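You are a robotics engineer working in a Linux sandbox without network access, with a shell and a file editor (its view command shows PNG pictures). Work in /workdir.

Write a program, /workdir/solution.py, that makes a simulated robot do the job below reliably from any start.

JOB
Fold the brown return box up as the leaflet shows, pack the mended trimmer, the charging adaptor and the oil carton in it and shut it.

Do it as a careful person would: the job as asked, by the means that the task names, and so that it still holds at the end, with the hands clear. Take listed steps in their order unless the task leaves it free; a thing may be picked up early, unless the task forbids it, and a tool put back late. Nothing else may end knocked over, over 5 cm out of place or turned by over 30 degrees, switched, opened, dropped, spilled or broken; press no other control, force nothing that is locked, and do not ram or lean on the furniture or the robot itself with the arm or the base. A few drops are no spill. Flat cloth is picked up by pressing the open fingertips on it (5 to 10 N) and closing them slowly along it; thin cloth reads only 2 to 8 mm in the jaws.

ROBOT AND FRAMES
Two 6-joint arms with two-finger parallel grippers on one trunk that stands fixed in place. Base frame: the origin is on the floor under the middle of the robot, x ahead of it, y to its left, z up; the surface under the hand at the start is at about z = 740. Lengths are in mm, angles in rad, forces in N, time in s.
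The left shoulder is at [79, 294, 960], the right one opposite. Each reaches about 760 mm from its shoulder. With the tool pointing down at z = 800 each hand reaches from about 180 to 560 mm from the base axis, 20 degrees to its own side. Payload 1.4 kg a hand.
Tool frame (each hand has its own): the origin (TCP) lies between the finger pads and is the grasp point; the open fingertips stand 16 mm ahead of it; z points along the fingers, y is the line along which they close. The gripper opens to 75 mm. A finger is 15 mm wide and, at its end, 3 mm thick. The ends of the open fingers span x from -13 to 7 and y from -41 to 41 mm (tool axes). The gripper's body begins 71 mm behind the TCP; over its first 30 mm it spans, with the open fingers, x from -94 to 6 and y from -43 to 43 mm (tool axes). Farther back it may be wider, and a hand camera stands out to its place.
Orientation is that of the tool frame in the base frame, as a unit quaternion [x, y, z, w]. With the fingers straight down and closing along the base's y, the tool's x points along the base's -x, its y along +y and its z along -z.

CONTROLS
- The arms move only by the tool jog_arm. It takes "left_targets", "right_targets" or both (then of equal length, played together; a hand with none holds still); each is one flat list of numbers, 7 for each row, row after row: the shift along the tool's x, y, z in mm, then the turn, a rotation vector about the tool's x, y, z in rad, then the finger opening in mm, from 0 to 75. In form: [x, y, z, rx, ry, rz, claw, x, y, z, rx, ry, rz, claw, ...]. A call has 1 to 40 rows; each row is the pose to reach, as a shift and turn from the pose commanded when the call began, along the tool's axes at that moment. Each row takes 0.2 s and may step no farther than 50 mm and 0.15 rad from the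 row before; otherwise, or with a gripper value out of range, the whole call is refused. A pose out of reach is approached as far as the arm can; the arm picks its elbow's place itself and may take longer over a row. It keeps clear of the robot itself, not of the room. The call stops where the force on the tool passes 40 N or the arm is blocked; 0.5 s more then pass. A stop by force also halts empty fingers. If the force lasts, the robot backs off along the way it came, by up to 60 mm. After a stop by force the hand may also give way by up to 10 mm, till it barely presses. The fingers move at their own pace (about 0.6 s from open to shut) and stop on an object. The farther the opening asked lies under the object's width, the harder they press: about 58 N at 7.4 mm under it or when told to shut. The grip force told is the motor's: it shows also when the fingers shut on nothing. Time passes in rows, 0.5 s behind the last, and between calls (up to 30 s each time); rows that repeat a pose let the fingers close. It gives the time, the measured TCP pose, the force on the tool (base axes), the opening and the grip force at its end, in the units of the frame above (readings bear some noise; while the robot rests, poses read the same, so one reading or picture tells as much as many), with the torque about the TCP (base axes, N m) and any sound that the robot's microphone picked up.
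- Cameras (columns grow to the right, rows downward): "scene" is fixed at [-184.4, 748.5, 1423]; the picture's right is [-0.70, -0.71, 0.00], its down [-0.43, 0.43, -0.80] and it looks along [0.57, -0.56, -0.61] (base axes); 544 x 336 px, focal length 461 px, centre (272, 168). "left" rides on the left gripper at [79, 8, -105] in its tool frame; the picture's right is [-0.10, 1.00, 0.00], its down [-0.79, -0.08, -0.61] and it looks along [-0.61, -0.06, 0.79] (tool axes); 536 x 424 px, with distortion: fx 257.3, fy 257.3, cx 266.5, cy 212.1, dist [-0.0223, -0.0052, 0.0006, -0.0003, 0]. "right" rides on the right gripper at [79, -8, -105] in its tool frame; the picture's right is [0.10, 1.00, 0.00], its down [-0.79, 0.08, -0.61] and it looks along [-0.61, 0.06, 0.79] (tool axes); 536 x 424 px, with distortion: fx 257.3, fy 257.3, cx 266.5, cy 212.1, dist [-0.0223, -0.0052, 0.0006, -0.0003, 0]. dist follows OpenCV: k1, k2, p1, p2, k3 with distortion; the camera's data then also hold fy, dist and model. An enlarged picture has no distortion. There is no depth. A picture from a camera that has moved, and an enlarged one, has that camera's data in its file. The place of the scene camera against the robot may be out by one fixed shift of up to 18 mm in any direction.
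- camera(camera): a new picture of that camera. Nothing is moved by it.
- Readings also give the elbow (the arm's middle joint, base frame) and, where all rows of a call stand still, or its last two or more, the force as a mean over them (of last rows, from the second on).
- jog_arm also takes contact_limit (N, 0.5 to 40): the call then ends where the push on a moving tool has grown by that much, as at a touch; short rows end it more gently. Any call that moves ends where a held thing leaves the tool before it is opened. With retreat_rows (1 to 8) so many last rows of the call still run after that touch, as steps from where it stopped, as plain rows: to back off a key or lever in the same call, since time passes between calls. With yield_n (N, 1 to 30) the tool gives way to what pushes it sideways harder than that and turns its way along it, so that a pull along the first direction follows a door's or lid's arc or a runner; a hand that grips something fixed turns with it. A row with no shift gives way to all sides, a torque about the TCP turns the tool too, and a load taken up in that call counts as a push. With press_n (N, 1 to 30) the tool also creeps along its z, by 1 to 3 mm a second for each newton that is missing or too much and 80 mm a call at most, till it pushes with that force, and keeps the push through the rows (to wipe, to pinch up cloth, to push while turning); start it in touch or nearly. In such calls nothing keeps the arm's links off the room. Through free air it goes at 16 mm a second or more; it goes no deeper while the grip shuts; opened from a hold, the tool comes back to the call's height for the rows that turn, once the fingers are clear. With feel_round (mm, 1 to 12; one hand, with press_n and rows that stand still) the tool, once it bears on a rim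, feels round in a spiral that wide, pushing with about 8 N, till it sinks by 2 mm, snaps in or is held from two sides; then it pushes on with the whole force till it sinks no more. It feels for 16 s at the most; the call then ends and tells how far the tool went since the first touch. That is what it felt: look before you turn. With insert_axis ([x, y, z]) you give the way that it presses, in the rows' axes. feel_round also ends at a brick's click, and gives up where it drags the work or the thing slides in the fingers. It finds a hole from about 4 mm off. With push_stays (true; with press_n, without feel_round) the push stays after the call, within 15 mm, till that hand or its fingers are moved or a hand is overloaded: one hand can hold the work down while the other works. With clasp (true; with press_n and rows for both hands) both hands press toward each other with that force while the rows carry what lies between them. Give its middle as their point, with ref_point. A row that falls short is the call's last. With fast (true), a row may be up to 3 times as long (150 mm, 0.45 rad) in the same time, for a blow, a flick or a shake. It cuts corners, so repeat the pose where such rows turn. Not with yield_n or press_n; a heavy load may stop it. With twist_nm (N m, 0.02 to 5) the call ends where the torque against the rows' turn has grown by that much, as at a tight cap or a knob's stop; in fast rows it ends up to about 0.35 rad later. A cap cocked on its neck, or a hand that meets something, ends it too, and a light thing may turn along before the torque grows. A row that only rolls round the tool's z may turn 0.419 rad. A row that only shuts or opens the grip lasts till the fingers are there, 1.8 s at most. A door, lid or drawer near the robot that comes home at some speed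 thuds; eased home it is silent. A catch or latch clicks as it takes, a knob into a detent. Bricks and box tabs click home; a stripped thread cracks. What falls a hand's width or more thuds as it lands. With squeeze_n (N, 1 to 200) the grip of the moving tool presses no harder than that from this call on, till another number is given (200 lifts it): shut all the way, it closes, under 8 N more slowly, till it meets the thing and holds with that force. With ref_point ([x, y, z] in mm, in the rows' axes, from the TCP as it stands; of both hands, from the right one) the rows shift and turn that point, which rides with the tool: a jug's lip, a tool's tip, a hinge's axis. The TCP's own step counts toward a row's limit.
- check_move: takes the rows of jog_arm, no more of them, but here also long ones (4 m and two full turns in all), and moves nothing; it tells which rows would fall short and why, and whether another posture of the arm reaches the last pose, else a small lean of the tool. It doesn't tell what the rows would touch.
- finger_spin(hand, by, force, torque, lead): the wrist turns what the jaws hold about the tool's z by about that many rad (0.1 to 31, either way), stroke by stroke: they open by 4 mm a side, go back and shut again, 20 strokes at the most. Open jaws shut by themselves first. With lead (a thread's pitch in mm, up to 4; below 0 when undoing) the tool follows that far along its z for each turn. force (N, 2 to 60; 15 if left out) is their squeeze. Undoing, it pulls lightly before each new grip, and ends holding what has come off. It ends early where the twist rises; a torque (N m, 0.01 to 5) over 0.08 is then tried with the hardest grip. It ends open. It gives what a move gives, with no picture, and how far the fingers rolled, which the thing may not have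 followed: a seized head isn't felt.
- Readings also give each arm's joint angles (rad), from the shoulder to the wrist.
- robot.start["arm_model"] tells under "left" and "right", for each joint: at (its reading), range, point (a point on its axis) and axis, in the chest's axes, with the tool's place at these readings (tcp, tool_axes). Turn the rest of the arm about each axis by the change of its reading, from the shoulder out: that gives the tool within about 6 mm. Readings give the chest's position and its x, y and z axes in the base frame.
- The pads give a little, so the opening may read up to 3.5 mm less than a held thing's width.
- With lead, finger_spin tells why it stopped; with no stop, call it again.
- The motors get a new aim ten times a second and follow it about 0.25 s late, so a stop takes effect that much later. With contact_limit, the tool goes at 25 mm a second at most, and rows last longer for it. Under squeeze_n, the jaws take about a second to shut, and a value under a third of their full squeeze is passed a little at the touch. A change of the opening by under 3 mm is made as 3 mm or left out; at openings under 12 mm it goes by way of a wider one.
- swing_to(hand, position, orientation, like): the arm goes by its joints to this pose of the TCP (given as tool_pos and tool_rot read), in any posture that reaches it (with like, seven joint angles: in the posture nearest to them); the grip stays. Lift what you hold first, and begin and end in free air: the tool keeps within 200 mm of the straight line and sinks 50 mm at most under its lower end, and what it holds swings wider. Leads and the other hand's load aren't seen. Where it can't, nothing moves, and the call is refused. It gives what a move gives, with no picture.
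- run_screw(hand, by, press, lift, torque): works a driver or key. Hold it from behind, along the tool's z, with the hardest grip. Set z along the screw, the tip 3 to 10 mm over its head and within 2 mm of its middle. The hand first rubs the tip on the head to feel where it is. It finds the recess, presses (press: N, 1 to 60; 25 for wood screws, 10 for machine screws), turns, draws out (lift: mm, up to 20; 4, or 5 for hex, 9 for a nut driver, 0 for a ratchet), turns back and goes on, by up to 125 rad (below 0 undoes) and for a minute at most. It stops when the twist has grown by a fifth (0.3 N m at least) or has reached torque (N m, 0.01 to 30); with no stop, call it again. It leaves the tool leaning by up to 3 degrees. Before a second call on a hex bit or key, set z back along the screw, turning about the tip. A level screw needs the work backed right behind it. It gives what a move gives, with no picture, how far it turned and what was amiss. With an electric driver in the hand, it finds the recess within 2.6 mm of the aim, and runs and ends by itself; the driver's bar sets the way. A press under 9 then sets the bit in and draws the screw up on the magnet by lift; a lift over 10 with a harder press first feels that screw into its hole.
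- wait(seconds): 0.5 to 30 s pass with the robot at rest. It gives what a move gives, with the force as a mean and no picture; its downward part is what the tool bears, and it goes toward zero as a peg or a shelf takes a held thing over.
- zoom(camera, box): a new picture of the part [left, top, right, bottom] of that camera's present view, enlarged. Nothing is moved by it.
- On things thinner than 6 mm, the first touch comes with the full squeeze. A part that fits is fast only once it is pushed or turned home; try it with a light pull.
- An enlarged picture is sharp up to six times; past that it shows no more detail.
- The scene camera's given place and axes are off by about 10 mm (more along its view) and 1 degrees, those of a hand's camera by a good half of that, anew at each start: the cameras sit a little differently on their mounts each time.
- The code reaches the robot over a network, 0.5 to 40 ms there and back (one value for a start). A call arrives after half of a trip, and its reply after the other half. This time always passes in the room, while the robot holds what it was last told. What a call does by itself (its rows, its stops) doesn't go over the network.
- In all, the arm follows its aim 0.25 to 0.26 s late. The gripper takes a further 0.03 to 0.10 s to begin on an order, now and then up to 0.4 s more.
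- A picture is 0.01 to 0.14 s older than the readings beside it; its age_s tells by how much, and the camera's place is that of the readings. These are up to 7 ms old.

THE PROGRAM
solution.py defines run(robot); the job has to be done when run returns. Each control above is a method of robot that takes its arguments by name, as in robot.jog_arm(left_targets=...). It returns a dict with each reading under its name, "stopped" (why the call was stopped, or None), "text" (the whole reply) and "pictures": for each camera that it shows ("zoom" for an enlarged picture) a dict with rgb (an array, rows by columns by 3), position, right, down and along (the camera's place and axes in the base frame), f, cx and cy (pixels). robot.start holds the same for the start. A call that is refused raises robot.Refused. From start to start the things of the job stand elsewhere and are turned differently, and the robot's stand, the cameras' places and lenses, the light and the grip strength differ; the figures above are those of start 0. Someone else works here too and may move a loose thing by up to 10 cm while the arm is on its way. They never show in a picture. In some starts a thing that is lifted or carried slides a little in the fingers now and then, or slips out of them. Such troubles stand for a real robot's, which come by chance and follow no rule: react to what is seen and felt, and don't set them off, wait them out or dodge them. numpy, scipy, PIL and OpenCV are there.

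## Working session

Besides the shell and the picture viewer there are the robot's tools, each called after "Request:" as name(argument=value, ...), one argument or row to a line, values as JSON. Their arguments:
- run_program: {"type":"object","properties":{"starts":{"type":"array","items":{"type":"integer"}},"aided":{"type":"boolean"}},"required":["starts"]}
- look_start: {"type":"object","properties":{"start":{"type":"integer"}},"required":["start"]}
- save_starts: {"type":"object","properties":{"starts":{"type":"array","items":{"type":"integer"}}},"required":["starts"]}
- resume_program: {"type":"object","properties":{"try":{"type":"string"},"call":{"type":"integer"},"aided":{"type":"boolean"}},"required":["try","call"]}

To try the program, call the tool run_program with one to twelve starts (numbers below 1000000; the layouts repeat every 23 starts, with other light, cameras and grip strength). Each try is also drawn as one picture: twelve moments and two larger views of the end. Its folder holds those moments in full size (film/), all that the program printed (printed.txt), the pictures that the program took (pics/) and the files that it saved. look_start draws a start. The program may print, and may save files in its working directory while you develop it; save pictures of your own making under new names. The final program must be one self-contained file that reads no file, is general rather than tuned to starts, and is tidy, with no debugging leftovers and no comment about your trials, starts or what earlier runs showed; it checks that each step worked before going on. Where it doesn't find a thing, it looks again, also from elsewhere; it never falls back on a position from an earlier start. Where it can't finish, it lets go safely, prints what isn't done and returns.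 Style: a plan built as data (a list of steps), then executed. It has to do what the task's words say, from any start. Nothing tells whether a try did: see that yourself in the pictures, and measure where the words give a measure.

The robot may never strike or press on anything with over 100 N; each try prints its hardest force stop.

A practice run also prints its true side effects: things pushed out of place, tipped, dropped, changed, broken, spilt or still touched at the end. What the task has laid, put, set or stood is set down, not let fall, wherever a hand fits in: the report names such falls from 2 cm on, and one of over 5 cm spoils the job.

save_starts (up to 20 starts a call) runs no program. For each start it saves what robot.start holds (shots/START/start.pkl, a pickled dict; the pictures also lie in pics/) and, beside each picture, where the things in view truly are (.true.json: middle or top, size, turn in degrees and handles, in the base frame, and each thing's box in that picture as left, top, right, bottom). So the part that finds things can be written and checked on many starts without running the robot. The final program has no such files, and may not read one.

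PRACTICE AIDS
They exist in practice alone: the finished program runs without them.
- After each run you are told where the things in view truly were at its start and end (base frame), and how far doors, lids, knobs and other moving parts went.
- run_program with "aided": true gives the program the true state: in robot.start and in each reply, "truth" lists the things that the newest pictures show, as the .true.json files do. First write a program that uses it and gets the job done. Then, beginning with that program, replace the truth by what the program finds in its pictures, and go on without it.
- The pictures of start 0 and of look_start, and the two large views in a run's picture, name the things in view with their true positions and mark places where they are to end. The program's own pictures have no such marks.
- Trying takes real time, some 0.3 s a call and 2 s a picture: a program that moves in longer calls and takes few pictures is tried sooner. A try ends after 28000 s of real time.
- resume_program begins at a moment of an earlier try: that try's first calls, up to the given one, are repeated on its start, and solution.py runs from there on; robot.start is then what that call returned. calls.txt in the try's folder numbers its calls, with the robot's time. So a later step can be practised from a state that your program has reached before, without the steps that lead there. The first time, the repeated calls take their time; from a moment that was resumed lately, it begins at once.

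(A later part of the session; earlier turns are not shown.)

```bash
cd /workdir; cat src/a_geo.py src/b_see.py
```

```text
"""Folds the return box up, packs the three things in it and shuts it.

Lengths are in mm, forces in N and angles in degrees unless a name says otherwise. The box frame has its origin on the
table under the middle of the base panel, u (x) towards the far side wall and v (y) towards the lid. A fold angle is 0
when the panel lies flat and 90 when it stands square.
"""
import copy
import re
from collections import namedtuple
from itertools import product
import cv2
import numpy as np
from scipy.spatial.distance import cdist
from scipy.spatial.transform import Rotation
SECTION('Geometry')
EU,EV,UP=np.eye(3)
DOWN=np.diag([-1.,1,-1])
TABLE=740.
CARD=2.6
def sin(degrees): return np.sin(np.radians(degrees))
def cos(degrees): return np.cos(np.radians(degrees))
def unit(v):
    v=np.asarray(v,float); return v/np.linalg.norm(v,axis=-1,keepdims=True)
def capped(v,most): return v*most/max(most,np.linalg.norm(v))
def turn(vector):
    """The rotation matrix of a rotation vector in degrees."""
    return cv2.Rodrigues(np.radians(np.asarray(vector,float)))[0]
def rx(degrees): return turn(EU*degrees)
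def ry(degrees): return turn(EV*degrees)
def rz(degrees): return turn(UP*degrees)
def pose(position,R=np.eye(3)):
    T=np.eye(4); T[:3,:3]=R; T[:3,3]=position; return T
def inv(T): return pose(-T[:3,:3].T@T[:3,3],T[:3,:3].T)
def xf(T,points): return np.asarray(points,float)@T[:3,:3].T+T[:3,3]
def twist(T):
    """A pose as a shift and a rotation vector."""
    return np.r_[T[:3,3],Rotation.from_matrix(T[:3,:3]).as_rotvec(degrees=True)]
def untwist(x): return pose(x[:3],turn(x[3:6]))
def shifted(T,d): return pose(T[:3,3]+d,T[:3,:3])
def between(A,B,t): return A@untwist(twist(inv(A)@B)*t)
def about(point,R): return pose(point-R@point,R)
def on_table(x,y,yaw): return pose([x,y,TABLE],rz(yaw))
def place_of(T):
    """The x, y and yaw of a pose."""
    return np.array([T[0,3],T[1,3],np.degrees(np.arctan2(T[1,0]-T[0,1],T[0,0]+T[1,1]))])
def frame(z,y):
    z=unit(z); y=unit(y-z*(z@y)); return np.c_[np.cross(y,z),y,z]
def lattice(*axes): return np.array(list(product(*axes)),float)
def inside(polygon,points):
    a,b,q=polygon[None],np.roll(polygon,-1,0)[None],points[:,None]; crosses=(a[...,1]>q[...,1])!=(b[...,1]>q[...,1])
    x=a[...,0]+(q[...,1]-a[...,1])*(b[...,0]-a[...,0])/np.where(crosses,b[...,1]-a[...,1],1)
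    return (crosses&(q[...,0]<x)).sum(1)%2==1
class Trouble(Exception):
    """A step did not go as it should."""
SECTION('The blank and the things to pack')
Panel=namedtuple('Panel','parent pivot axis outline')
def make_panels():
    def mirrored(*half): return np.array([*half,*[(-u,v) for u,v in half[::-1]]],float)
    panels={'base':Panel(None,None,None,mirrored((101.5,-86.7),(101.5,86.7))),
        'front':Panel('base',-86.7*EV,-EU,mirrored((102.1,-137.7),(102.1,-86.7))),
        'top':Panel('front',-137.7*EV,-EU,mirrored((99.1,-144.4),(99.1,-137.7))),
        'inner':Panel('top',-144.4*EV,-EU,mirrored((39.8,-193.2),(40.8,-196.1),(70.7,-196.1),(71.7,-193.2),(96.4,-193.2),(99.1,-144.4))),
        'back':Panel('base',86.7*EV,EU,mirrored((101.5,86.7),(101.5,137.6))),
        'lid':Panel('back',137.6*EV,EU,mirrored((98.2,137.6),(98.2,301))),
        'flap':Panel('lid',301*EV,EU,mirrored((92.2,301),(80.4,343.3)))}
    wall=[(101.5,-83.2),(153,-83.2),(153,83.2),(101.5,83.2)]
    front_ear=[(105.6,-142.9),(141.2,-142.9),(151.1,-122.7),(151.1,-83.2),(105.6,-83.2)]
    back_ear=[(105.6,83.2),(151.1,83.2),(151.1,121.4),(141.2,141.6),(105.6,141.6)]
    wing=[(98.2,144),(110.6,149.1),(121,159),(131.3,174.5),(140,191.8),(140,277.5),(98.2,294.2)]
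    for side,sign in (('near',-1),('far',1)):
        for name,parent,pivot,axis,outline in ((side,'base',sign*101.5*EU,-sign*EV,wall),(side+' front ear',side,-83.2*EV,-EU,front_ear),(side+' back ear',side,83.2*EV,EU,back_ear),(side+' wing','lid',sign*97.5*EU,-sign*EV,wing)):
            panels[name]=Panel(parent,pivot,axis,(np.array(outline)*[sign,1])[::sign])
    return panels
PANELS=make_panels()
NAMES=list(PANELS)
SLOTS=[np.array([(a,-82.5),(a,-77),(b,-77),(b,-82.5)]) for a,b in ((38,74.1),(-74.1,-38))]
def family(name):
    """A panel and all that hang on it."""
    return [name]+[n for child,panel in PANELS.items() if panel.parent==name for n in family(child)]
def panel_poses(angles):
    poses={'base':pose(UP*CARD/2)}
    for name in NAMES[1:]:
        panel=PANELS[name]; poses[name]=poses[panel.parent]@about(panel.pivot,turn(panel.axis*angles.get(name,0.)))
    return poses
def panel_grid(outline,pitch=11.):
    points=lattice(*[np.linspace(a,b,int((b-a)/pitch)+2) for a,b in zip(outline.min(0)+.5,outline.max(0)-.5)],[0])
    return points[inside(outline,points[:,:2])]
GRID={name:panel_grid(panel.outline) for name,panel in PANELS.items()}
def card_points(angles,skip=(),above=8.):
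    points=np.concatenate([np.zeros((0,3))]+[xf(T,GRID[name]) for name,T in panel_poses(angles).items() if name not in skip]); return points[points[:,2]>above]
Item=namedtuple('Item','size chamfer pins slot')
ITEMS={'trimmer':Item((127,33,24),7,0,-2),'adaptor':Item((50,38,25),1,18,-60),'oil carton':Item((72,28,24),0,0,54)}
def item_corners(name,T):
    half=np.divide(ITEMS[name].size,2); signs=lattice(*[(-1,1)]*3)
    return xf(T,np.concatenate([signs*(half-ITEMS[name].chamfer*(1-axis)) for axis in np.eye(3)])+UP*half[2])
def item_points(name,T):
    length,width,height=ITEMS[name].size
    return xf(T,lattice(*[np.linspace(-d/2,d/2,int(d/12)+2) for d in (length+2*ITEMS[name].pins,width)],(0,height)))
SECTION('The arms')
HANDS=('left','right')
OTHER={'left':'right','right':'left'}
SHOULDER={'left':np.array([60.,300,960]),'right':np.array([60.,-300,960])}
JOINT_MIN=np.array([-147.8,-88,2,-88,2,-118])
JOINT_MAX=np.array([147.8,118,175,88,178,118])
JOINT_SIGN=np.array([1,1,1,1,-1,1])
STIFFNESS=np.array([80.,80,80,10,10,10])
UPPER_ARM,FOREARM=264.,252.3
Posture=namedtuple('Posture','joints reach points axes')
def cross(a,b): return np.array([a[1]*b[2]-a[2]*b[1],a[2]*b[0]-a[0]*b[2],a[0]*b[1]-a[1]*b[0]])
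def posture(hand,T):
    """The joint angles for the tool at T, the reach to spare, and a point on and the direction of each joint's axis."""
    R=T[:3,:3]; z=R[:,2]; base=SHOULDER[hand]; wrist=T[:3,3]+R@[-44,0,-166.3]-base
    yaw=np.arctan2(wrist[1],wrist[0]); out=np.array([np.cos(yaw),np.sin(yaw),0]); across=np.array([-out[1],out[0],0])
    link=unit(z-across*(z@across)); knuckle=wrist-74*link; r,height=knuckle@out-20,knuckle[2]; span=np.hypot(r,height)
    upper=np.arctan2(height,r)+np.arccos(np.clip((UPPER_ARM**2+span**2-FOREARM**2)/(2*UPPER_ARM*span),-1,1))
    elbow=UPPER_ARM*np.array([np.cos(upper),np.sin(upper)]); fore=np.arctan2(height-elbow[1],r-elbow[0])-.2402
    pitch=(np.arctan2(link[2],link@out)+1.5*np.pi)%(2*np.pi)-1.5*np.pi; fifth=cross(across,link)
    joints=[yaw,np.pi/2-upper,upper-fore,fore-pitch,np.pi/2+np.arcsin(np.clip(z@across,-1,1)),np.arctan2(cross(fifth,R[:,0])@z,fifth@R[:,0])]
    points=base+np.array([0*UP,20*out,out*(20+elbow[0])+UP*elbow[1],knuckle,wrist,wrist])
    return Posture(np.degrees(joints),UPPER_ARM+FOREARM-span,points,np.array([UP,across,across,across,fifth,z]))
def joint_room(joints): return np.minimum(joints-JOINT_MIN,JOINT_MAX-joints)[[0,1,3,4,5]].min()
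def bend(hand,T,by):
    """The tool's pose when the joints are turned by these angles."""
    arm=posture(hand,T)
    for point,axis,angle in list(zip(arm.points,arm.axes,by))[::-1]: T=about(point,turn(axis*angle))@T
    return T
def lever(hand,T,at):
    arm=posture(hand,T); return np.cross(arm.axes,xf(T,at)-arm.points)
def loaded(hand,T,force,at):
    """The command under which the soft arm stands at T and pushes with this force at a point of the tool."""
    return bend(hand,T,np.degrees(lever(hand,T,at)@force/1000/STIFFNESS))
def compliance(hand,T,at):
    """How far a point of the tool gives, in mm for each N."""
    J=lever(hand,T,at); return (J.T/STIFFNESS)@J/1000
LINKS=[('finger a',(0,2,12),(-8,10,-50),3),('finger b',(0,2,12),(-8,10,-50),3),('finger a',(-2,28,-55),(-99,19,-52),3),('finger b',(-2,28,-55),(-99,19,-52),3),
    ('tool',(-98,59,-74),(5,62,-74),3),('tool',(-98,-59,-74),(5,-62,-74),3),('tool',(-46,0,-100),(-43,0,-186),30),('tool',(99,0,-129),(-20,0,-118),4),
    ('wrist',(-4,0,-14),(74,0,4),30),('wrist',(-18,-7,-39),(70,0,-25),31),('forearm',(-4,-4,9),(-2,6,10),44),('forearm',(-25,0,0),(-35,7,-240),31),('upper arm',(5,0,0),(0,0,-264),47)]
def capsules(arm,T,width):
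    """The arm as capsules: rows of start, end and radius."""
    _,shoulder,elbow,knuckle,wrist,_=arm.points; across=arm.axes[1]; mirror=T*[1,-1,1,1]
    frames={'tool':T,'finger a':shifted(T,T[:3,1]*width/2),'finger b':shifted(mirror,mirror[:3,1]*width/2),'wrist':pose(wrist,np.c_[-arm.axes[4],across,unit(wrist-knuckle)])}
    for name,start,end in (('forearm',elbow,knuckle),('upper arm',shoulder,elbow)):
        along=unit(end-start); frames[name]=pose(end,np.array([cross(across,along),across,along]).T)
    return np.array([(*xf(frames[name],(a,b)).ravel(),radius) for name,a,b,radius in LINKS])
def hand_bulk(T,width):
    """Capsules that fill out the gripper's body, its camera and the backs of its fingers."""
    rows=np.array([(-80,y,-86,-8,y,-86,15) for y in (36,-36,0)]+[(82,-10,-118,82,10,-118,22)]+[(-4,k*(width/2+2),12,-55,k*(width/2+8),-46,3) for k in (1,-1)])
    return np.c_[xf(T,rows[:,:3]),xf(T,rows[:,3:6]),rows[:,6]]
def arm_gap(a,b):
    """The least distance between two sets of capsules."""
    a,b=a[...,:,None,:],b[...,None,:,:]; d,e,r=a[...,3:6]-a[...,:3],b[...,3:6]-b[...,:3],a[...,:3]-b[...,:3]
    dd,ee,de,dr,er=[(p*q).sum(-1) for p,q in ((d,d),(e,e),(d,e),(d,r),(e,r))]
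    s=np.clip((de*er-dr*ee)/(dd*ee-de*de+1e-6),0,1); t=np.clip((de*s+er)/ee,0,1); s=np.clip((de*t-dr)/dd,0,1)
    return (np.linalg.norm(r+d*s[...,None]-e*t[...,None],axis=-1)-a[...,6]-b[...,6]).min()
def point_gap(caps,points):
    if not len(points): return 99.
    start,d=caps[:,:3],caps[:,3:6]-caps[:,:3]; dd=(d*d).sum(1); along=points@d.T-(start*d).sum(1); t=np.clip(along/dd,0,1)
    square=(points*points).sum(1)[:,None]-2*points@start.T+(start*start).sum(1)-2*t*along+t*t*dd
    return (np.sqrt(np.maximum(square.min(0),0))-caps[:,6]).min()
def trunk_gap(caps):
    """The least distance of the hand and wrist from the robot's deck and shoulders."""
    caps=caps[:-2]; t=np.linspace(0,1,6)[:,None,None]; x,y,z=np.moveaxis(caps[:,:3]*(1-t)+caps[:,3:6]*t,-1,0)
    d=np.stack([x-163,np.maximum(z-888,780-z),np.abs(y)-434]); deck=np.linalg.norm(np.maximum(d,0),axis=0)+np.minimum(d.max(0),0)
    shoulder=np.sqrt((x-60)**2+(np.abs(y)-300)**2+np.maximum(z-980,0)**2)-61
    return (np.minimum(deck,shoulder)-caps[:,6]).min()
SECTION('Seeing')
def camera_axes(right,down,along):
    u,_,v=np.linalg.svd(np.c_[right,down,along]); return u@v
MOUNT={hand:pose([79,8*s,-105],camera_axes((-.097*s,.9953,0),(-.787,-.0767*s,-.6121),(-.6093,-.0594*s,.7908))) for hand,s in zip(HANDS,(1,-1))}
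class View:
    """A hand camera's picture, its colours balanced on the table top. The mask marks what the robot hides."""
    def __init__(self,picture,cast=None):
        rgb=np.asarray(picture['rgb'],np.float32); self.size=np.array(rgb.shape[1::-1]); self.mask=np.zeros(rgb.shape[:2],np.uint8)
        self.focal=np.array([picture['f'],picture.get('fy',picture['f'])]); self.centre=np.array([picture['cx'],picture['cy']])-.5; self.dist=picture.get('dist',np.zeros(5))
        self.cast=self.find_cast(rgb,cast); balanced=rgb/np.exp(np.float32([self.cast[0],0,self.cast[1]]))
        self.light=rgb.mean(-1); self.brown=balanced@np.float32([1,-.3,-.7]); soft=cv2.GaussianBlur(balanced,(0,0),1.)+3
        self.red,self.blue=np.log(soft[...,0]/soft[...,1]),np.log(soft[...,2]/soft[...,1]); self.lit=np.clip((soft[...,1]-14)/22,0,1)
        self.card=np.clip((soft@np.float32([1,-.3,-.7])/soft[...,1]-.22)/.12,-1,1)*self.lit; self.table=(np.hypot(self.red,self.blue)<.11)&(self.lit>.5)
    @staticmethod
    def find_cast(rgb,known):
        """The table's colour: the peak of the chroma histogram that has the card's peak beside it."""
        pixels=cv2.GaussianBlur(rgb,(0,0),1.5)[::2,::2]; pixels=pixels[(pixels.mean(-1)>35)&(pixels.max(-1)<250)]+1
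        bins=np.arange(-.4,.7,.01),np.arange(-.7,.2,.01); counts=np.histogram2d(*np.log(pixels[:,::2]/pixels[:,1:2]).T,bins=bins)[0]
        counts=np.sqrt(cv2.GaussianBlur(counts,(0,0),2)); score=counts+np.roll(counts,(-33,12),(0,1))
        centre,radius=((-.08,-.25),.16) if known is None else (known,.05); casts=lattice(bins[0][:-1]+.005,bins[1][:-1]+.005)
        return casts[np.where(np.linalg.norm(casts-centre,axis=1)>radius,-1,score.ravel()).argmax()]
    def project(self,points):
        """Pixels of points in the camera's frame."""
        x,y=np.moveaxis(points[...,:2]/np.maximum(points[...,2:],1e-3),-1,0); k1,k2,p1,p2,k3=self.dist; r2=np.minimum(x*x+y*y,3); k=1+r2*(k1+r2*(k2+r2*k3))
        return np.clip(np.stack([x*k+2*p1*x*y+p2*(r2+2*x*x),y*k+p1*(r2+2*y*y)+2*p2*x*y],-1)*self.focal+self.centre,-4000,4000)
    def onto(self,camera,pixels,height):
        """Where the sight lines through these pixels meet a level plane."""
        q=(pixels-self.centre)/self.focal; one=np.ones((len(q),1))
        for _ in range(4): q=q-(self.project(np.c_[q,one])-pixels)/self.focal
        rays=np.c_[q,one]@camera[:3,:3].T; return camera[:3,3]+rays*((height-camera[2,3])/np.minimum(rays[:,2:],-1e-3))
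    def shows(self,pixels,margin=3): return ((pixels>margin)&(pixels<self.size-1-margin)).all(-1)&(self.at(self.mask,pixels)==0)
    def at(self,image,pixels):
        q=np.clip(np.round(pixels),0,self.size-1).astype(int); return image[q[...,1],q[...,0]]
    def fill(self,hulls,grow=0):
        """The pixels covered by the convex hulls of these point sets in the camera's frame."""
        image=np.zeros_like(self.mask)
        for points in hulls:
            points=points[points[:,2]>5]
            if len(points)>2: cv2.fillConvexPoly(image,cv2.convexHull((self.project(points)*8).astype(np.int32)),1,shift=3)
        return cv2.dilate(image,cv2.getStructuringElement(cv2.MORPH_ELLIPSE,(2*grow+1,2*grow+1))) if grow else image
    def find_edges(self,image,pixels,normals,radius,either=False,along=1.2):
        """How far along each normal the image drops (or, with either, steps), and how strongly."""
        tangents=normals[:,::-1]*[-1,1]; line=normals[:,None]*np.arange(-radius-4,radius+4.1,.5)[:,None]; profile=0
        for k in range(-2,3):
            q=((pixels+tangents*k*along)[:,None]+line).astype(np.float32)
            profile=profile+cv2.remap(image,q[...,0],q[...,1],cv2.INTER_LINEAR,borderMode=cv2.BORDER_REPLICATE)/5
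        k=np.arange(-8,9)*.5; kernel=-k*np.exp(-k*k/2.42); kernel/=kernel[kernel>0].sum()
        step=cv2.filter2D(profile,-1,kernel[None].astype(np.float32))[:,8:-8]; size=np.abs(step)
        strength=np.where(np.reshape(either,(-1,1)),size,step)/(cv2.dilate(np.abs(profile),np.ones((1,13),np.uint8))[:,8:-8]+4)
        d=np.arange(-radius,radius+.1,.5); rows=np.arange(len(pixels)); i=(strength*np.exp(-(d/radius)**2/2.42)).argmax(1); found=(i>0)&(i<len(d)-1); i=np.clip(i,1,len(d)-2)
< truncated lines 216-235 >
...=view.project(xf(T,points)); n=unit(view.project(xf(T,points+lines))-p)[:,::-1]*[1,-1]
        return p,n*np.sign(((p-view.project(xf(T,flip*[2,40.5,-8])))*n).sum(1))[:,None]
    def residuals(x): return ((view.project(xf(inv(mount@untwist(x)),points))-found)*n).sum(1)
    x=zero=np.zeros(6); p,n=outline(x); shifts=np.arange(-45,46); log=np.log(cv2.GaussianBlur(view.light,(0,0),1.)+8); q=np.round(p).astype(int)[:,:,None,None]
    slope=sum(cv2.Sobel(log,-1,1-k,k)[q[:,1]+shifts[:,None],q[:,0]+shifts]/8*n[:,k,None,None] for k in (0,1))
    a,b=[np.clip(slope[side==s],-.08,.08).mean(0).astype(np.float32) for s in (-1,1)]
    i=np.unravel_index((a+cv2.dilate(b,np.ones((13,31),np.uint8))).argmax(),a.shape)
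    j=np.unravel_index((b-9*((np.abs(shifts-shifts[i[0]])[:,None]>6)|(np.abs(shifts-shifts[i[1]])>15))).argmax(),b.shape)
    found=p+np.where(side[:,None]<0,shifts[[i[1],i[0]]],shifts[[j[1],j[0]]]); prior=np.diag([6,6,6,.4,.4,.8])**2; x,r,_=solve(residuals,x,zero,prior,4.*side**2,100)
    for radius in (3,2,1.5):
        p,n=outline(x); off,strength=view.find_edges(cv2.GaussianBlur(view.light,(0,0),.6),p,-n,radius); found=p-n*off[:,None]
        x,r,_=solve(residuals,x,zero,prior,(strength>0)*6.,radius/2)
    good=(strength>0)&(np.abs(r)<.8); return mount@untwist(x),min(good[side==s].mean() for s in (-1,1))
def make_edges(pitch=5.):
    """Samples along all outlines: panel, point, outward normal, and the panel that folds there (0 at a cut edge)."""
    rows=[]
    for index,outline in [(i,PANELS[n].outline) for i,n in enumerate(NAMES)]+[(0,slot) for slot in SLOTS]:
        for a,b in zip(outline,np.roll(outline,-1,0)):
            length=np.linalg.norm(b-a); along=(b-a)/length; normal=along[::-1]*[1,-1]; count=round((length-2)/pitch)
            for point in a+along*(1+(length-2)*(np.arange(count)[:,None]+.5)/max(count,1)):
                beside=[i for i,n in enumerate(NAMES) if i!=index and inside(PANELS[n].outline,(point+normal*.6)[None])[0]]
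                rows.append((index,*point,0,*normal,0,max(index,*beside) if beside else 0))
    rows=np.array(rows); return rows[:,0].astype(int),rows[:,1:4],rows[:,4:7],rows[:,7].astype(int)
EDGE_PANEL,EDGE_POINT,EDGE_NORMAL,EDGE_FOLD=make_edges()
def card_in_line(poses,eye,points,own,beyond=False):
    """Which sight lines from the eye meet another panel before their points (or, with beyond, at or past them)."""
    met=np.zeros(len(points),bool)
    for i,(name,T) in enumerate(poses.items()):
        e,p=xf(inv(T),eye),xf(inv(T),points); drop=e[2]-p[:,2]; s=e[2]/np.where(np.abs(drop)<1e-6,1e-6,drop); past=(s-1)*np.linalg.norm(p-e,axis=1)
        crossing=(past>-4 if beyond else (past<-1.5)&(s>0))&(own!=i)&~met
        if crossing.any(): met[crossing]=inside(PANELS[name].outline,(e+(p[crossing]-e)*s[crossing,None])[:,:2])
    return met
class Edges:
    """The edges of the named panels that the box does not hide from an eye, in the box frame."""
    def __init__(self,angles,eye,names=NAMES):
        poses=panel_poses(angles); fold=np.array([angles.get(n,0.) for n in NAMES])[EDGE_FOLD]
        index=np.flatnonzero(np.isin(EDGE_PANEL,[NAMES.index(n) for n in names])&((EDGE_FOLD==0)|(fold>25)&(fold<135))); own,fold=EDGE_PANEL[index],fold[index]
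        T=np.array(list(poses.values()))[own]; normals=np.einsum('nij,nj->ni',T[:,:3,:3],EDGE_NORMAL[index])
        sight=unit(eye-self.placed(T,EDGE_POINT[index])); face=np.sign((sight*T[:,:3,2]).sum(1))
        cut_seen=((sight*normals).sum(1)>.25)&(fold==0); cut_lit=cut_seen&(normals[:,2]>.55)
        local=EDGE_POINT[index]+np.outer(np.where(cut_lit,-face,face),UP*CARD/2)-EDGE_NORMAL[index]*((face>0)*np.tan(np.radians(fold/2))*CARD/2)[:,None]
        points=self.placed(T,local); inward=np.where(cut_lit[:,None],T[:,:3,2]*face[:,None],-normals)
        seen=~(card_in_line(poses,eye,points,own)|card_in_line(poses,eye,points+inward*2.5,own))
        self.own,self.local,self.points,self.inward=own[seen],local[seen],points[seen],inward[seen]; self.along=np.cross(T[:,:3,2],normals)[seen]
        self.outward=unit(np.cross(self.along,sight[seen])); facing=(self.outward*self.inward).sum(1); self.outward*=-np.sign(facing)[:,None]; self.grazing=np.abs(facing)<.12
        self.on_card=card_in_line(poses,eye,self.points+self.outward*2.5,self.own,beyond=True); self.either=self.on_card&~(cut_seen&~cut_lit)[seen]
    @staticmethod
    def placed(T,local): return np.einsum('nij,nj->ni',T[:,:3,:3],local)+T[:,:3,3]
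    def moved(self,angles,rows): return self.placed(np.array(list(panel_poses(angles).values()))[self.own[rows]],self.local[rows])
    def match(self,view,camera,radius):
        """The samples in view, their normals in the picture, where the picture has them, and how much each counts."""
        T=inv(camera); p=view.project(xf(T,self.points)); t=view.project(xf(T,self.points+self.along))-p; length=np.linalg.norm(t,axis=1)+1e-9
        n=t[:,::-1]*[1,-1]/length[:,None]; n*=np.sign(((view.project(xf(T,self.points+self.outward))-p)*n).sum(1))[:,None]
        shown=view.shows(p,4)&(view.at(view.mask,p+n*.6*radius)==0)&(view.at(view.mask,p-n*.6*radius)==0)
        rows=np.flatnonzero(shown&(xf(T,self.points)[:,2]>25)&(length>.1)&~self.grazing); p,n=p[rows],n[rows]
        off,strength=view.find_edges(view.brown,p,n,radius,self.either[rows],2.) if len(rows) else np.zeros((2,0))
        return rows,n,p+n*off[:,None],np.minimum(strength/.35,1),np.minimum(length[rows]*1.25,1)
def search_box(view,camera,angles,names,span,step,yaws,pull=0.):
    """The shift and turn of the box in its own frame at which its outline best parts card from table."""
    edges=Edges(angles,camera[:3,3],names); rim=~edges.on_card; points,out=edges.points[rim][::2],edges.outward[rim][::2]*(2+step*.6)
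    core=card_points(angles,set(NAMES)-set(names),0)[::9]; weights=np.r_[np.ones(len(points)),-np.ones(len(points)),np.full(len(core),.5)]
    points=np.r_[points-out,points+out,core]; shifts=lattice(*[np.arange(-span,span+1,step)]*2,[0]); T=inv(camera); best=(-np.inf,None)
    for yaw in yaws:
        seen=xf(T,points@rz(yaw).T)+(shifts@T[:3,:3].T)[:,None]; p=view.project(seen)
        score=(view.at(view.card,p)*(view.shows(p)&(seen[...,2]>25)))@weights-pull*(np.linalg.norm(shifts,axis=1)+3*abs(yaw))
        if score.max()>best[0]: best=(score.max(),pose(shifts[score.argmax()],rz(yaw)))
    return best[1]
Sighting=namedtuple('Sighting','step covariance angles good share')
def fit_box(view,camera,prior,angles,radii,names=NAMES,free=()):
    """Fits the edges to the picture: a step of the camera in the box frame, and the free fold angles."""
    x=mean=np.r_[np.zeros(6),[angles.get(n,0.) for n in free]]; spread=np.eye(len(x))*9.; spread[:6,:6]=prior
    def folds(x): return {**angles,**dict(zip(free,x[6:]))}
    def residuals(x): return ((view.project(xf(inv(camera@untwist(x)),edges.moved(folds(x),rows) if free else edges.points[rows]))-found)*normals).sum(1)
    for radius in radii:
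        now=camera@untwist(x); edges=Edges(folds(x),now[:3,3],names); rows,normals,found,strength,size=edges.match(view,now,radius)
        if len(rows)<8: return Sighting(np.zeros(6),prior,angles,0,0.)
        rim=~edges.on_card[rows]; x,r,covariance=solve(residuals,x,mean,spread,strength*size*np.where(rim,1,.3)/(radius/4+.5)**2,radius/2)
    good=(strength>0)&(np.abs(r)<1.4); weight=np.where(rim,1,.25)
    return Sighting(x[:6],covariance[:6,:6],folds(x),int(good.sum()),good@weight/weight.sum())
def scan_fold(view,camera,angles,name,low,high):
    """The fold angle in this range at which a panel's edges and outline best agree with the picture."""
    moving=family(name); T=inv(camera); trials=np.arange(low,high+.1,2.); scores=[]
    def cover(angles,names):
        poses=panel_poses(angles); return view.fill([xf(T@poses[n],EDGE_POINT[EDGE_PANEL==NAMES.index(n)]) for n in names])
    evidence=view.card*(view.mask==0)*(cover(angles,set(NAMES)-set(moving))==0)
    for angle in trials:
        trial={**angles,name:angle}; edges=Edges(trial,camera[:3,3],moving); rows,_,found,strength,size=edges.match(view,camera,2.5)
        off=np.linalg.norm(found-view.project(xf(T,edges.points[rows])),axis=1); scores.append((np.minimum(strength*1.4,1)*np.exp(-off**2/8)-.25)@size+(evidence*cover(trial,moving)).sum()/80)
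    return float(trials[np.argmax(scores)])
def item_pixels(view,name):
    """The pixels of a thing's own colour, and all that may belong to it."""
    light=cv2.GaussianBlur(view.light,(0,0),1.); table=view.table&(view.mask==0)
    ground=(cv2.blur(light*table,(91,91))+1e-3*np.median(light))/(cv2.blur(table.astype(np.float32),(91,91))+1e-3)
    white=(view.red>.07)&(view.red<.34)&(view.blue>-.02)&(view.blue<.3)&(light>.75*ground); blue=view.blue>.45; green=(view.red<-.3)&~blue
    own,rest={'trimmer':(blue,white|(light<.45*ground)),'adaptor':(white&(light>1.1*ground),white),'oil carton':(green,view.red<-.14)}[name]
    return own&(view.mask==0),own|rest
def find_item(view,camera,name,allowed):
    """A thing's pose on the table from its outline, and how well the outline fits."""
    own,whole=item_pixels(view,name); length,width,height=ITEMS[name].size; T=inv(camera); best=(None,0.)
    count,labels,stats,_=cv2.connectedComponentsWithStats(cv2.morphologyEx(own.astype(np.uint8),cv2.MORPH_CLOSE,np.ones((7,7),np.uint8)))
    evidence=np.where(whole,1.,-1.).astype(np.float32)*(view.mask==0)
    def cover(place): return view.fill([xf(T,item_corners(name,on_table(*place)))])
    for label in np.argsort(-stats[1:,4])[:7]+1:
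        blob=np.argwhere(labels==label)[:,::-1]; points=view.onto(camera,blob.astype(float),TABLE+.7*height)
        centre,(a,b),yaw=cv2.minAreaRect(points[:,:2].astype(np.float32))
        if not (.45*length<max(a,b)<length+45 and .5*width<min(a,b)<width+40 and allowed(np.array(centre))): continue
        hull=np.zeros_like(view.mask); cv2.fillConvexPoly(hull,cv2.convexHull(blob),1); votes=np.maximum(evidence,2.*hull-1); fits=[]
        for start in (yaw,yaw+90) if name=='adaptor' else (yaw+90*(b>a),):
            place=np.array([*centre,start]); score=(votes*cover(place)).sum()
            for size in (8,8,4,4,2,2,1):
                for move in np.r_[np.eye(3),-np.eye(3)]*size:
                    trial=place+rz(place[2])@move; value=(votes*cover(trial)).sum()
                    if value>score: place,score=trial,value
            fits.append((score,*place))
        score,*place=max(fits); covered=cover(place); ring=cv2.dilate(covered,np.ones((11,11),np.uint8))-cv2.dilate(covered,np.ones((3,3),np.uint8))
        corners=view.project(xf(T,item_corners(name,on_table(*place)))); area=max(cv2.contourArea(cv2.convexHull(corners.astype(np.float32))),covered.sum())
        quality=score/area-(ring*(own|(view.blue>.45)&(view.mask==0))).sum()/max(ring.sum(),1)*1.5
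        if quality>best[1]: best=(on_table(*place),quality)
    return best
TABLE_X,TABLE_Y=np.arange(100,900,5.),np.arange(-600,700,5.)
def from_above(view,camera,*images):
    """Which cells of the table's plane are in view, and the images at these cells."""
    seen=xf(inv(camera),np.stack(np.meshgrid(TABLE_X,TABLE_Y,TABLE,indexing='ij'),-1)[:,:,0]); p=view.project(seen); shown=view.shows(p)&(seen[...,2]>50)
    return shown,*[view.at(image,p) for image in images]
def find_leaflet(view,camera):
    """The ends of the leaflet's foot: the straight line at which the table gives way to white. None if it is not seen."""
    shown,red,blue,light,table=from_above(view,camera,view.red,view.blue,view.light,view.table)
    white=shown&(red>.06)&(red<.34)&(blue>-.04)&(light>1.25*np.roll(light,3,0)); foot=white&np.roll(shown&table,3,0)&(TABLE_X>450)[:,None]
    columns=np.flatnonzero(foot.any(0)); points=np.c_[TABLE_X[foot.argmax(0)[columns]],TABLE_Y[columns]]; best=points[:0]
    for slope in np.arange(-.5,.5,.01):
        level=points@[1,-slope]; near=np.abs(level[:,None]-level)<5
        if len(points) and near.sum(1).max()>len(best): best=points[near[near.sum(1).argmax()]]
    if len(best)<25: return None
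    line=np.polyfit(best[:,1],best[:,0],1); low,high=np.percentile(best[:,1],(2,98)); ends=np.array([min(low-8,high-410),max(high+8,low+410)])
    return np.c_[np.polyval(line,ends)-3,ends]
class Tracker:
    """A Kalman filter over the box's place and each arm's error: joint offsets, a shift, and a rest that fades as it moves."""
    REST=np.array([1.5,1.5,1.2,.5,.5,.35])
    ARM=np.r_[.7,1,1,3,2,3,6,6,5,REST]
    FIRST={'left':3,'right':18}
    ANCHOR={'left':pose([380,100,790],DOWN),'right':pose([380,-100,790],DOWN)}
    def __init__(self):
        self.x=np.zeros(33); self.P=np.diag(np.r_[30,30,5,self.ARM,self.ARM]**2); self.last={}
    def box(self): return on_table(*self.x[:3])
    def set_box(self,T,mm,degrees):
        self.x[:3]=place_of(T); self.P[:3]=0; self.P[:,:3]=0; self.loosen(mm,degrees)
    def loosen(self,mm,degrees): self.P[:3,:3]+=np.diag([mm,mm,degrees])**2
    def joint_error(self,hand): return self.x[self.FIRST[hand]:][:6]*JOINT_SIGN
    def true(self,hand,T,x=None):
        """Where the tool truly is when it reads T."""
        error=(self.x if x is None else x)[self.FIRST[hand]:]; anchor=self.ANCHOR[hand]; T=bend(hand,T,error[:6]); drift=(bend(hand,anchor,error[:6])-anchor)[:3,3]
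        return pose(T[:3,3]-drift+error[6:9]+error[9:12],turn(error[12:15])@T[:3,:3])
    def reading(self,hand,wanted):
        """What the tool reads when it truly is at the wanted pose."""
        T=wanted
        for _ in range(3):
            true=self.true(hand,T); T=pose(T[:3,3]+wanted[:3,3]-true[:3,3],wanted[:3,:3]@true[:3,:3].T@T[:3,:3])
        return T
    def fade(self,hand,T):
        if hand in self.last:
            d=twist(inv(self.last[hand])@T); kept=np.exp(-np.linalg.norm([*d[:3]/250,*d[3:]/70,.08])); rest=slice(self.FIRST[hand]+9,self.FIRST[hand]+15)
            self.x[rest]*=kept; self.P[rest]*=kept; self.P[:,rest]*=kept; self.P[rest,rest]+=np.diag(self.REST**2*(1-kept**2))
        self.last[hand]=T
    def predict(self,hand,T,mount):
        """The camera's pose in the box frame, its Jacobian and its covariance."""
        def camera(x): return inv(on_table(*x[:3]))@self.true(hand,T,x)@mount
        now=camera(self.x); J=np.zeros((6,33))
        for i in (0,1,2,*range(self.FIRST[hand],self.FIRST[hand]+15)): J[:,i]=twist(inv(now)@camera(self.x+np.eye(33)[i]*.05))/.05
        return now,J,J@self.P@J.T
    def update(self,J,prior,sighting):
        """Takes a sighting in. One that is far off the prediction means that the box has moved."""
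        weight=np.linalg.inv(sighting.covariance); information=weight-np.linalg.inv(prior)
        if sighting.step@np.linalg.solve(prior,sighting.step)>10: self.loosen(20,6)
        gain=self.P@J.T@np.linalg.inv(np.eye(6)+information@J@self.P@J.T); self.x=self.x+gain@weight@sighting.step
        P=self.P-gain@information@J@self.P; self.P=(P+P.T)/2
```

```bash
cd /workdir; cat src/c_cell.py
```

```text
SECTION('Moving and looking')
TIP=(1.5,0,16)
class Way(namedtuple('Way','T width force at',defaults=(None,TIP))):
    """A waypoint in the box frame: the tool's pose, the opening, and the force that a point of the tool exerts."""
    def moved(self,d): return self._replace(T=shifted(self.T,d))
    def raised(self,height): return self.moved(UP*height).pushing(None)
    def pushing(self,force): return self._replace(force=force)
    def opened(self,width): return self._replace(width=width)
    def point(self): return xf(self.T,self.at)
def placed(point,R,at=TIP): return pose(point-R@np.asarray(at,float),R)
def lowest(tilt):
    """The x of the fingertip's corner that is lowest when the tool is tilted."""
    return 1.5 if tilt==0 else 7 if tilt>0 else -4
Option=namedtuple('Option','hand ways cost grip')
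Choice=namedtuple('Choice','work helper spare')
Rating=namedtuple('Rating','room caps option')
PARK={'left':[pose([290,400,930],rz(15)@DOWN),pose([200,520,960],rz(50)@DOWN)],'right':[pose([300,-290,930],DOWN),pose([240,-400,960],rz(-30)@DOWN)]}
class Cell:
    """The robot, and what it knows of the box and of the things round it."""
    def __init__(self,robot):
        self.robot=robot; self.reply=robot.start; self.tracker=Tracker(); self.mounts={}; self.casts={}; self.views={}; self.clicks=0
        self.commanded={hand:self.reading(hand) for hand in HANDS}; self.opening={hand:75. for hand in HANDS}
        self.angles=dict.fromkeys(NAMES[1:],0.); self.items={}; self.packed={}; self.leaflet=np.zeros((0,3)); self.table_edge=0.; self.table=np.zeros((len(TABLE_X),len(TABLE_Y)),bool)
    def reading(self,hand): return pose(self.reply[hand+'_tool_pos'],Rotation.from_quat(self.reply[hand+'_tool_rot']).as_matrix())
    def box(self): return self.tracker.box()
    def true(self,hand): return self.tracker.true(hand,self.reading(hand))
    def width(self,hand): return self.reply[hand+'_width']
    def lag(self,hand,way): return way.point()-xf(inv(self.box())@self.true(hand),way.at)
    def strain(self,hand,way,lag):
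        """The force that holds the soft arm back by this lag."""
        R=self.box()[:3,:3]; return R.T@np.linalg.solve(compliance(hand,self.reading(hand),way.at)+.3*np.eye(3),R@lag)
    def wait(self,seconds): self.reply=self.robot.wait(seconds=seconds)
    def command(self,hand,way):
        T=self.tracker.reading(hand,self.box()@way.T)
        return T if way.force is None else loaded(hand,T,self.box()[:3,:3]@way.force,way.at)
    def play(self,goals,step=40.,swivel=8.,rest=0,slips=4,**options):
        """Plays lists of (pose, opening) for each hand together. False if the robot stopped short.

        A stop because card shifts in the jaws is no reason to end: both hands then take their commands up again.
        """
        rows={hand:[] for hand in goals}; last=dict(self.commanded)
        for targets in zip(*goals.values()):
            d=np.array([twist(inv(last[hand])@T) for hand,(T,_) in zip(goals,targets)])
            count=int(max(np.linalg.norm(d[:,:3],axis=1).max()/step,np.linalg.norm(d[:,3:],axis=1).max()/swivel))+1
            for hand,(T,width) in zip(goals,targets):
                rows[hand]+=[(between(last[hand],T,(i+1)/count),width) for i in range(count)]; last[hand]=T
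        rows={hand:r+r[-1:]*rest for hand,r in rows.items()}; total=len(next(iter(rows.values())))
        for first in range(0,total,40):
            targets={}
            for hand in rows:
                steps=[(twist(inv(self.commanded[hand])@T),width) for T,width in rows[hand][first:first+40]]
                targets[hand+'_targets']=[float(x) for d,width in steps for x in (*d[:3],*np.radians(d[3:]),np.clip(width,0,75))]
            self.reply=self.robot.jog_arm(**targets,**options); self.clicks+=self.reply['text'].count('click'); stop=self.reply['stopped'] or ''
            for hand in rows: self.commanded[hand],self.opening[hand]=rows[hand][first:first+40][-1]
            if stop or 'out of reach' in self.reply['text']:
                still={hand:[(self.commanded[hand],self.opening[hand])]*total for hand in HANDS}; slip=re.search(r'row (\d+).*left the tool',stop)
                self.commanded.update({hand:self.reading(hand) for hand in (HANDS if stop else rows)})
                if not (slip and slips): return False
                done=min(first+int(slip[1]),total)-1
                return self.play({hand:r[done:] for hand,r in {**still,**rows}.items()},step=step,swivel=swivel,slips=slips-1,**options)
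        return True
    def move(self,hand,*ways,**options): return self.play({hand:[(self.command(hand,way),way.width) for way in ways]},**options)
    def go(self,hand,*ways,**options):
        """Moves an empty hand through the ways, and insists on getting there."""
        for way in ways:
            if not (self.move(hand,way,**options) or self.move(hand,way,**options) or np.linalg.norm(self.lag(hand,way))<15): raise Trouble('the %s hand is held up'%hand)
    def settle(self,hand,way,within=1.,axes=(1,1,1)):
        """Moves there and takes out the arm's lag. Returns the offset that this takes."""
        offset=np.zeros(3); self.go(hand,way,rest=1)
        for _ in range(3):
            lag=self.lag(hand,way)*axes
            if np.linalg.norm(lag)<within: break
            offset+=lag; self.move(hand,way.moved(offset),rest=1)
        return offset
    def follow(self,hand,ways,push=(0,0,0),most=11.,within=3.5,**options):
        """Leads the soft arm through the ways, pushing harder where it lags. Returns the last push."""
        push=np.array(push,float)
        for way in ways:
            for _ in range(3):
                if not self.move(hand,way.pushing(push+(0 if way.force is None else way.force)),rest=1,**options): raise Trouble('the %s hand is blocked'%hand)
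                lag=self.lag(hand,way); size=np.linalg.norm(lag)+1e-9
                push=capped(push+self.strain(hand,way,lag)*max(0,1-1/size),most)
                if size<within: break
        return push
    def back_off(self,hand,lift=60):
        T=self.reading(hand); width=min(self.width(hand)+20,75)
        for goal in (T,shifted(T,UP*lift/3),shifted(T,UP*lift)): self.play({hand:[(goal,width)]},step=20,rest=1)
    def things(self,skip=()):
        items={**self.items,**{name:self.box()@T for name,T in self.packed.items()}}
        return np.concatenate([self.leaflet]+[item_points(name,T) for name,T in items.items() if name not in skip])
    def obstacles(self,skip=()): return np.r_[xf(self.box(),card_points(self.angles,skip)),self.things(skip)]
    def room(self,hand,T,width,points):
        """The least room that an arm has to spare at T, in mm, and its capsules."""
        arm=posture(hand,T); caps=capsules(arm,T,width); joints=joint_room(arm.joints-self.tracker.joint_error(hand)); limit=min(3*joints,arm.reach)
        if limit<0: return limit-20,caps
        body=np.r_[hand_bulk(T,width),caps]; high=np.r_[body[:4],caps[4:]]; floor=(np.minimum(high[:,2],high[:,5])-high[:,6]).min()-TABLE
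        tips=[x-self.table_edge-8 for x,_,z in xf(T,[(0,-width/2,16),(0,width/2,16)]) if z<TABLE+7]
        return min(3*joints-15,arm.reach-8,trunk_gap(caps)-8,floor-6,point_gap(body,points)-6,*tips),caps
    def rate(self,option,points):
        box=self.box(); room,swept=99.,[]
        for way in option.ways:
            T=box@way.T; spare,caps=self.room(option.hand,T,way.width,points); room=min(room,spare); swept.append(caps)
            if room<-15: break
            if way.force is not None:
                T=loaded(option.hand,T,box[:3,:3]@way.force,way.at); arm=posture(option.hand,T); swept.append(capsules(arm,T,way.width))
                room=min(room,3*min(joint_room(arm.joints-self.tracker.joint_error(option.hand)),arm.reach)-9,trunk_gap(swept[-1])-12)
        return Rating(min(room,25),np.array(swept),option)
    def ranked(self,options,points,keep=12):
        """The ratings of the best options, by spare room less cost."""
        best=[]
        for option in sorted(options,key=lambda o:o.cost):
            if len(best)>=keep and 25-option.cost<=best[keep-1].room-best[keep-1].option.cost: break
            rating=self.rate(option,points)
            if rating.room>-8: best=sorted(best+[rating],key=lambda r:r.option.cost-r.room)
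        return best[:keep]
    def parked(self): return [Option(hand,[Way(inv(self.box())@T,75)],2.*i,None) for hand in HANDS for i,T in enumerate(PARK[hand])]
    def choose(self,work,helpers=None,skip=(),helper_skip=()):
        """The best pair of an option for the working hand and one for the other hand, which is parked if it has no task."""
        groups=[work] if helpers is None else [[o for o in work if o.hand==hand] for hand in HANDS]; points=self.obstacles(skip); best,choice=-np.inf,None
        ratings=[rating for group in groups for rating in self.ranked(group,points)]; helpers=self.parked() if helpers is None else helpers; points=self.obstacles(helper_skip)
        partners={hand:self.ranked([o for o in helpers if o.hand!=hand],points,60) for hand in {r.option.hand for r in ratings}}
        for a in ratings:
            for b in partners[a.option.hand]:
                cost=a.option.cost+b.option.cost
                if min(a.room,b.room)-cost>best:
                    room=min(a.room,b.room,arm_gap(a.caps[:,None],b.caps[None])-10)
                    if room>-8 and room-cost>best: best,choice=room-cost,Choice(a.option,b.option,room)
        if choice is None: raise Trouble('the arms do not reach there')
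        return choice
    def travel(self,ways,step=45.):
        """Takes the hands through free air to their ways, by the first route that has room."""
        points=self.obstacles(); start=dict(self.commanded); goal={**start,**{hand:self.command(hand,way) for hand,way in ways.items()}}; best=(-np.inf,None)
        routes=[[goal]]+[[{**start,hand:goal[hand]},goal] for hand in ways]+[[{**start,hand:T},{**goal,hand:T},goal] for hand in ways for T in PARK[hand]]
        for lift,route in product((0,50,110),routes):
            path={hand:[start[hand]] for hand in HANDS}
            for a,b in zip([start]+route,route):
                turns={hand:(posture(hand,b[hand]).joints-posture(hand,a[hand]).joints)*JOINT_SIGN for hand in HANDS}; count=int(np.abs(list(turns.values())).max()/6)+4
                for hand,t in product(HANDS,np.arange(1,count+1)/count):
                    T=bend(hand,a[hand],turns[hand]*t) if t<1 else b[hand]; height=a[hand][2,3]*(1-t)+b[hand][2,3]*t+lift*(a[hand] is not b[hand])*min(1,4*t,4*(1-t))
                    path[hand].append(shifted(T,UP*max(height-T[2,3],0)))
            rooms=[]
            for poses in zip(*path.values()):
                (left,caps),(right,other_caps)=[self.room(hand,T,75 if hand in ways else self.opening[hand],points) for hand,T in zip(HANDS,poses)]; rooms.append((left,right,arm_gap(caps,other_caps)-10))
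            rooms=np.array(rooms); spare=(rooms-np.minimum(np.minimum(rooms[0],rooms[-1])-3,10)).min()
            if spare>best[0]: best=(spare,path)
            if spare>=0: break
        if best[0]<-14: raise Trouble('there is no free way for the arms')
        if not self.play({hand:[(T,way.width) for T in best[1][hand][1:]] for hand,way in ways.items()},step=step,rest=1):
            if any(np.linalg.norm(self.lag(hand,way))>20 for hand,way in ways.items()): raise Trouble('an arm was stopped on its way')
    def camera(self,hand): return self.true(hand)@self.mounts.get(hand,MOUNT[hand])
    def view(self,hand):
        """A new picture from a hand, with what the robot hides masked."""
        view=View(self.robot.camera(camera=hand)['pictures'][hand],self.casts.get(hand)); self.tracker.fade(hand,self.reading(hand))
        if hand not in self.mounts and self.width(hand)>72:
            mount,share=fit_mount(view,MOUNT[hand])
            if share>.85: self.mounts[hand]=mount
        T=inv(self.camera(hand)); other=self.true(OTHER[hand]); width=self.width(OTHER[hand]); cube=lattice(*[(-.8,.8)]*3)
        links=[np.r_[c[:3]+cube*c[6],c[3:6]+cube*c[6]] for c in capsules(posture(OTHER[hand],other),other,width)[6:]]+[xf(other,hull) for hull in hand_hulls(width)]
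        view.mask=view.fill([xf(T@self.true(hand),hull) for hull in hand_hulls(self.width(hand))],5)|view.fill([xf(T,link) for link in links],10)
        self.views[hand]=view; return view
    def sight(self,hand,angles,names=NAMES,free=(),search=None,widest=30):
        """Fits the box to a hand's last picture, after a coarse search if asked. Returns the tracker as it would be then."""
        view=self.views[hand]; tracker=copy.deepcopy(self.tracker); arm=hand,self.reading(hand),self.mounts.get(hand,MOUNT[hand])
        if search:
            span,step,yaws=search; moved=tracker.box()@search_box(view,inv(tracker.box())@self.camera(hand),angles,names,span,step,yaws,.15)
            tracker.x[:3]=place_of(moved); tracker.loosen(step,step/3)
        camera,J,prior=tracker.predict(*arm); radius=np.clip(2.6*np.sqrt(np.trace(prior[:3,:3])),6,widest)
        sighting=fit_box(view,camera,prior,angles,[r for r in (30,22,16,10,6,3,2.5) if r<=radius],names,free); tracker.update(J,prior,sighting)
        return tracker,sighting
    def look(self,hand,folds=None,far=False):
        """Finds the box, and measures the folds {name: (low, high)}, in a new picture. False if the picture does not fit."""
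        folds=folds or {}; self.view(hand); self.tracker.loosen(2,.5); unknown={n for name in folds for n in family(name)}; names=[n for n in NAMES if n not in unknown]
        best=None
        for search in [None,(25,5,range(-8,9,2)),(130,10,range(-24,25,4))]+[(240,12,range(-44,45,4))]*far:
            tracker,sighting=self.sight(hand,self.angles,names,search=search)
            if best is None or sighting.good*sighting.share>1.15*best[1].good*best[1].share: best=tracker,sighting
            if best[1].good>=40 and best[1].share>(.75 if far or best[1].good<90 else .62): break
        tracker,sighting=best
        if sighting.good<25 or sighting.share<.5: return False
        self.casts.setdefault(hand,self.views[hand].cast); self.tracker=tracker; camera=inv(self.box())@self.camera(hand)
        for name in list(folds)*min(len(folds),2): self.angles[name]=scan_fold(self.views[hand],camera,self.angles,name,*folds[name])
        if folds: self.angles=self.sight(hand,self.angles,free=list(folds),widest=3)[1].angles
        return True
    def viewpoints(self,hand,target,height=130):
        """Options for a hand to look at a point of the box frame from above."""
        options=[]
        for yaw,tilt,rise in product(range(-180,180,30),(0,15,30),(0,60)):
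            R=rz(yaw)@DOWN@ry(-tilt); aim=unit(R@MOUNT[hand][:3,:3]@[0,-.3,1]); eye=target+aim*(height+rise+110)/aim[2]
            options.append(Option(hand,[Way(placed(eye,R,MOUNT[hand][:3,3]),75)],tilt*.4+rise*.05+abs(yaw)*.03,(yaw,tilt,rise)))
        return options
    def locate(self,hand,folds=None):
        """Looks for the box from where the hand is and, failing that, from higher up."""
        if self.look(hand,folds): return
        start=Way(inv(self.box())@self.true(hand),self.opening[hand])
        for rating in self.ranked(self.viewpoints(hand,40*EV,170),self.obstacles())[:9:4]:
            self.travel({hand:rating.option.ways[0]})
            if self.look(hand,folds,far=True):
                self.travel({hand:start}); return
        raise Trouble('the box is not to be seen')
    def bears(self,points):
        """Which points of the base frame lie where the table top has been seen."""
        i,j=[np.clip(np.searchsorted(axis,points[...,k]),0,len(axis)-1) for k,axis in enumerate((TABLE_X,TABLE_Y))]; return self.table[i,j]
    def before_leaflet(self,points):
        """How far points of the base frame lie in front of the plane of the leaflet."""
        start,top,end=self.leaflet[[0,15,-16]]; return (points-start)@unit(np.cross(top-start,end-start))
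    def spot(self,view,camera,name):
        """A thing's pose in a picture, and the quality of the fit."""
        return find_item(view,camera,name,lambda point:self.bears(point) and self.before_leaflet(np.r_[point,TABLE])>-10)
    def supposing(self,place,**angles):
        """A copy to plan with, in which the box lies elsewhere or is folded otherwise."""
        other=copy.copy(self); other.tracker=copy.deepcopy(self.tracker); other.tracker.x[:3]=place; other.angles={**self.angles,**angles}
        return other
```

```bash
cd /workdir; cat src/d_survey.py
```

```text
SECTION('Finding the things')
SURVEY=((300,195,1000,0),(410,170,1010,24),(270,150,1010,-10),(350,260,1030,12),(330,120,1000,6))
FOUND=.62
def map_table(cell,shots):
    """Takes the table top, its near edge and the leaflet from the pictures. False while they do not show the leaflet."""
    top=np.zeros_like(cell.table); edges=[]; feet=[foot for foot in (find_leaflet(*shot) for shot in shots) if foot is not None]
    for view,camera in shots:
        shown,table,card=from_above(view,camera,view.table,view.card>.5); green=cv2.morphologyEx((shown&table).astype(np.uint8),cv2.MORPH_OPEN,np.ones((5,5),np.uint8))>0
        top|=green; first=green.argmax(0); columns=np.arange(len(first))
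        edges+=list(TABLE_X[first[green.any(0)&(first>3)&shown[first-4,columns]&~card[first-2,columns]&(np.abs(TABLE_Y-50)<300)]])
    if not feet or not top.any(): return False
    start,end=min(feet,key=lambda foot:foot[1,1]-foot[0,1]); back=np.r_[unit(end-start)[::-1]*[1,-1]*.5,1]
    cell.leaflet=np.array([(*point,TABLE)+back*height for point in np.linspace(start,end,25) for height in range(0,271,18)])
    nearest=TABLE_X[top.any(1).argmax()]; edges=[x for x in edges if x<nearest+35]; cell.table_edge=np.median(edges) if len(edges)>25 else nearest
    cell.table=cv2.fillConvexPoly(top.astype(np.uint8),cv2.convexHull(np.argwhere(top)[:,::-1]),1)>0
    return True
def survey(cell):
    """Finds the blank, the table top, the leaflet and the things to pack."""
    shots=[]; mapped=False
    for count,(x,y,z,tilt) in enumerate(SURVEY,1):
        cell.travel({hand:Way(inv(cell.box())@pose([x,side*y,z],DOWN@ry(-tilt)),75) for hand,side in zip(HANDS,(1,-1))})
        for hand in HANDS:
            if not shots: cell.tracker.set_box(on_table(420,130,15),15,3)
            if cell.look(hand,far=not shots): shots.append((cell.views[hand],cell.camera(hand)))
        mapped=count>1 and map_table(cell,shots)
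        if mapped:
            found={name:max((cell.spot(*shot,name) for shot in shots),key=lambda fit:fit[1]) for name in ITEMS}
            cell.items={name:T for name,(T,quality) in found.items() if quality>FOUND}
            if len(cell.items)==len(ITEMS) and len(cell.mounts)==2 and (cell.table_edge>220 or count>2): return
    if not mapped: raise Trouble('the %s is not to be seen'%('leaflet' if shots else 'blank'))
def find(cell,name):
    """Looks for a thing where it was last seen, then over the rest of the table."""
    last=[cell.items.pop(name)[:3,3]] if name in cell.items else []
    for point in last+[cell.box()[:3,3]]+[(x,y,TABLE) for y in (-170,-330,0) for x in (cell.table_edge+110,cell.table_edge+290)]:
        try: choice=cell.choose([o for hand in HANDS for o in cell.viewpoints(hand,xf(inv(cell.box()),point))])
        except Trouble: continue
        hand=choice.work.hand; cell.travel({hand:choice.work.ways[0],OTHER[hand]:choice.helper.ways[0]}); cell.look(hand)
        T,quality=cell.spot(cell.views[hand],cell.camera(hand),name)
        if quality>FOUND:
            cell.items[name]=T; return
    raise Trouble('the %s is not to be seen'%name)
```

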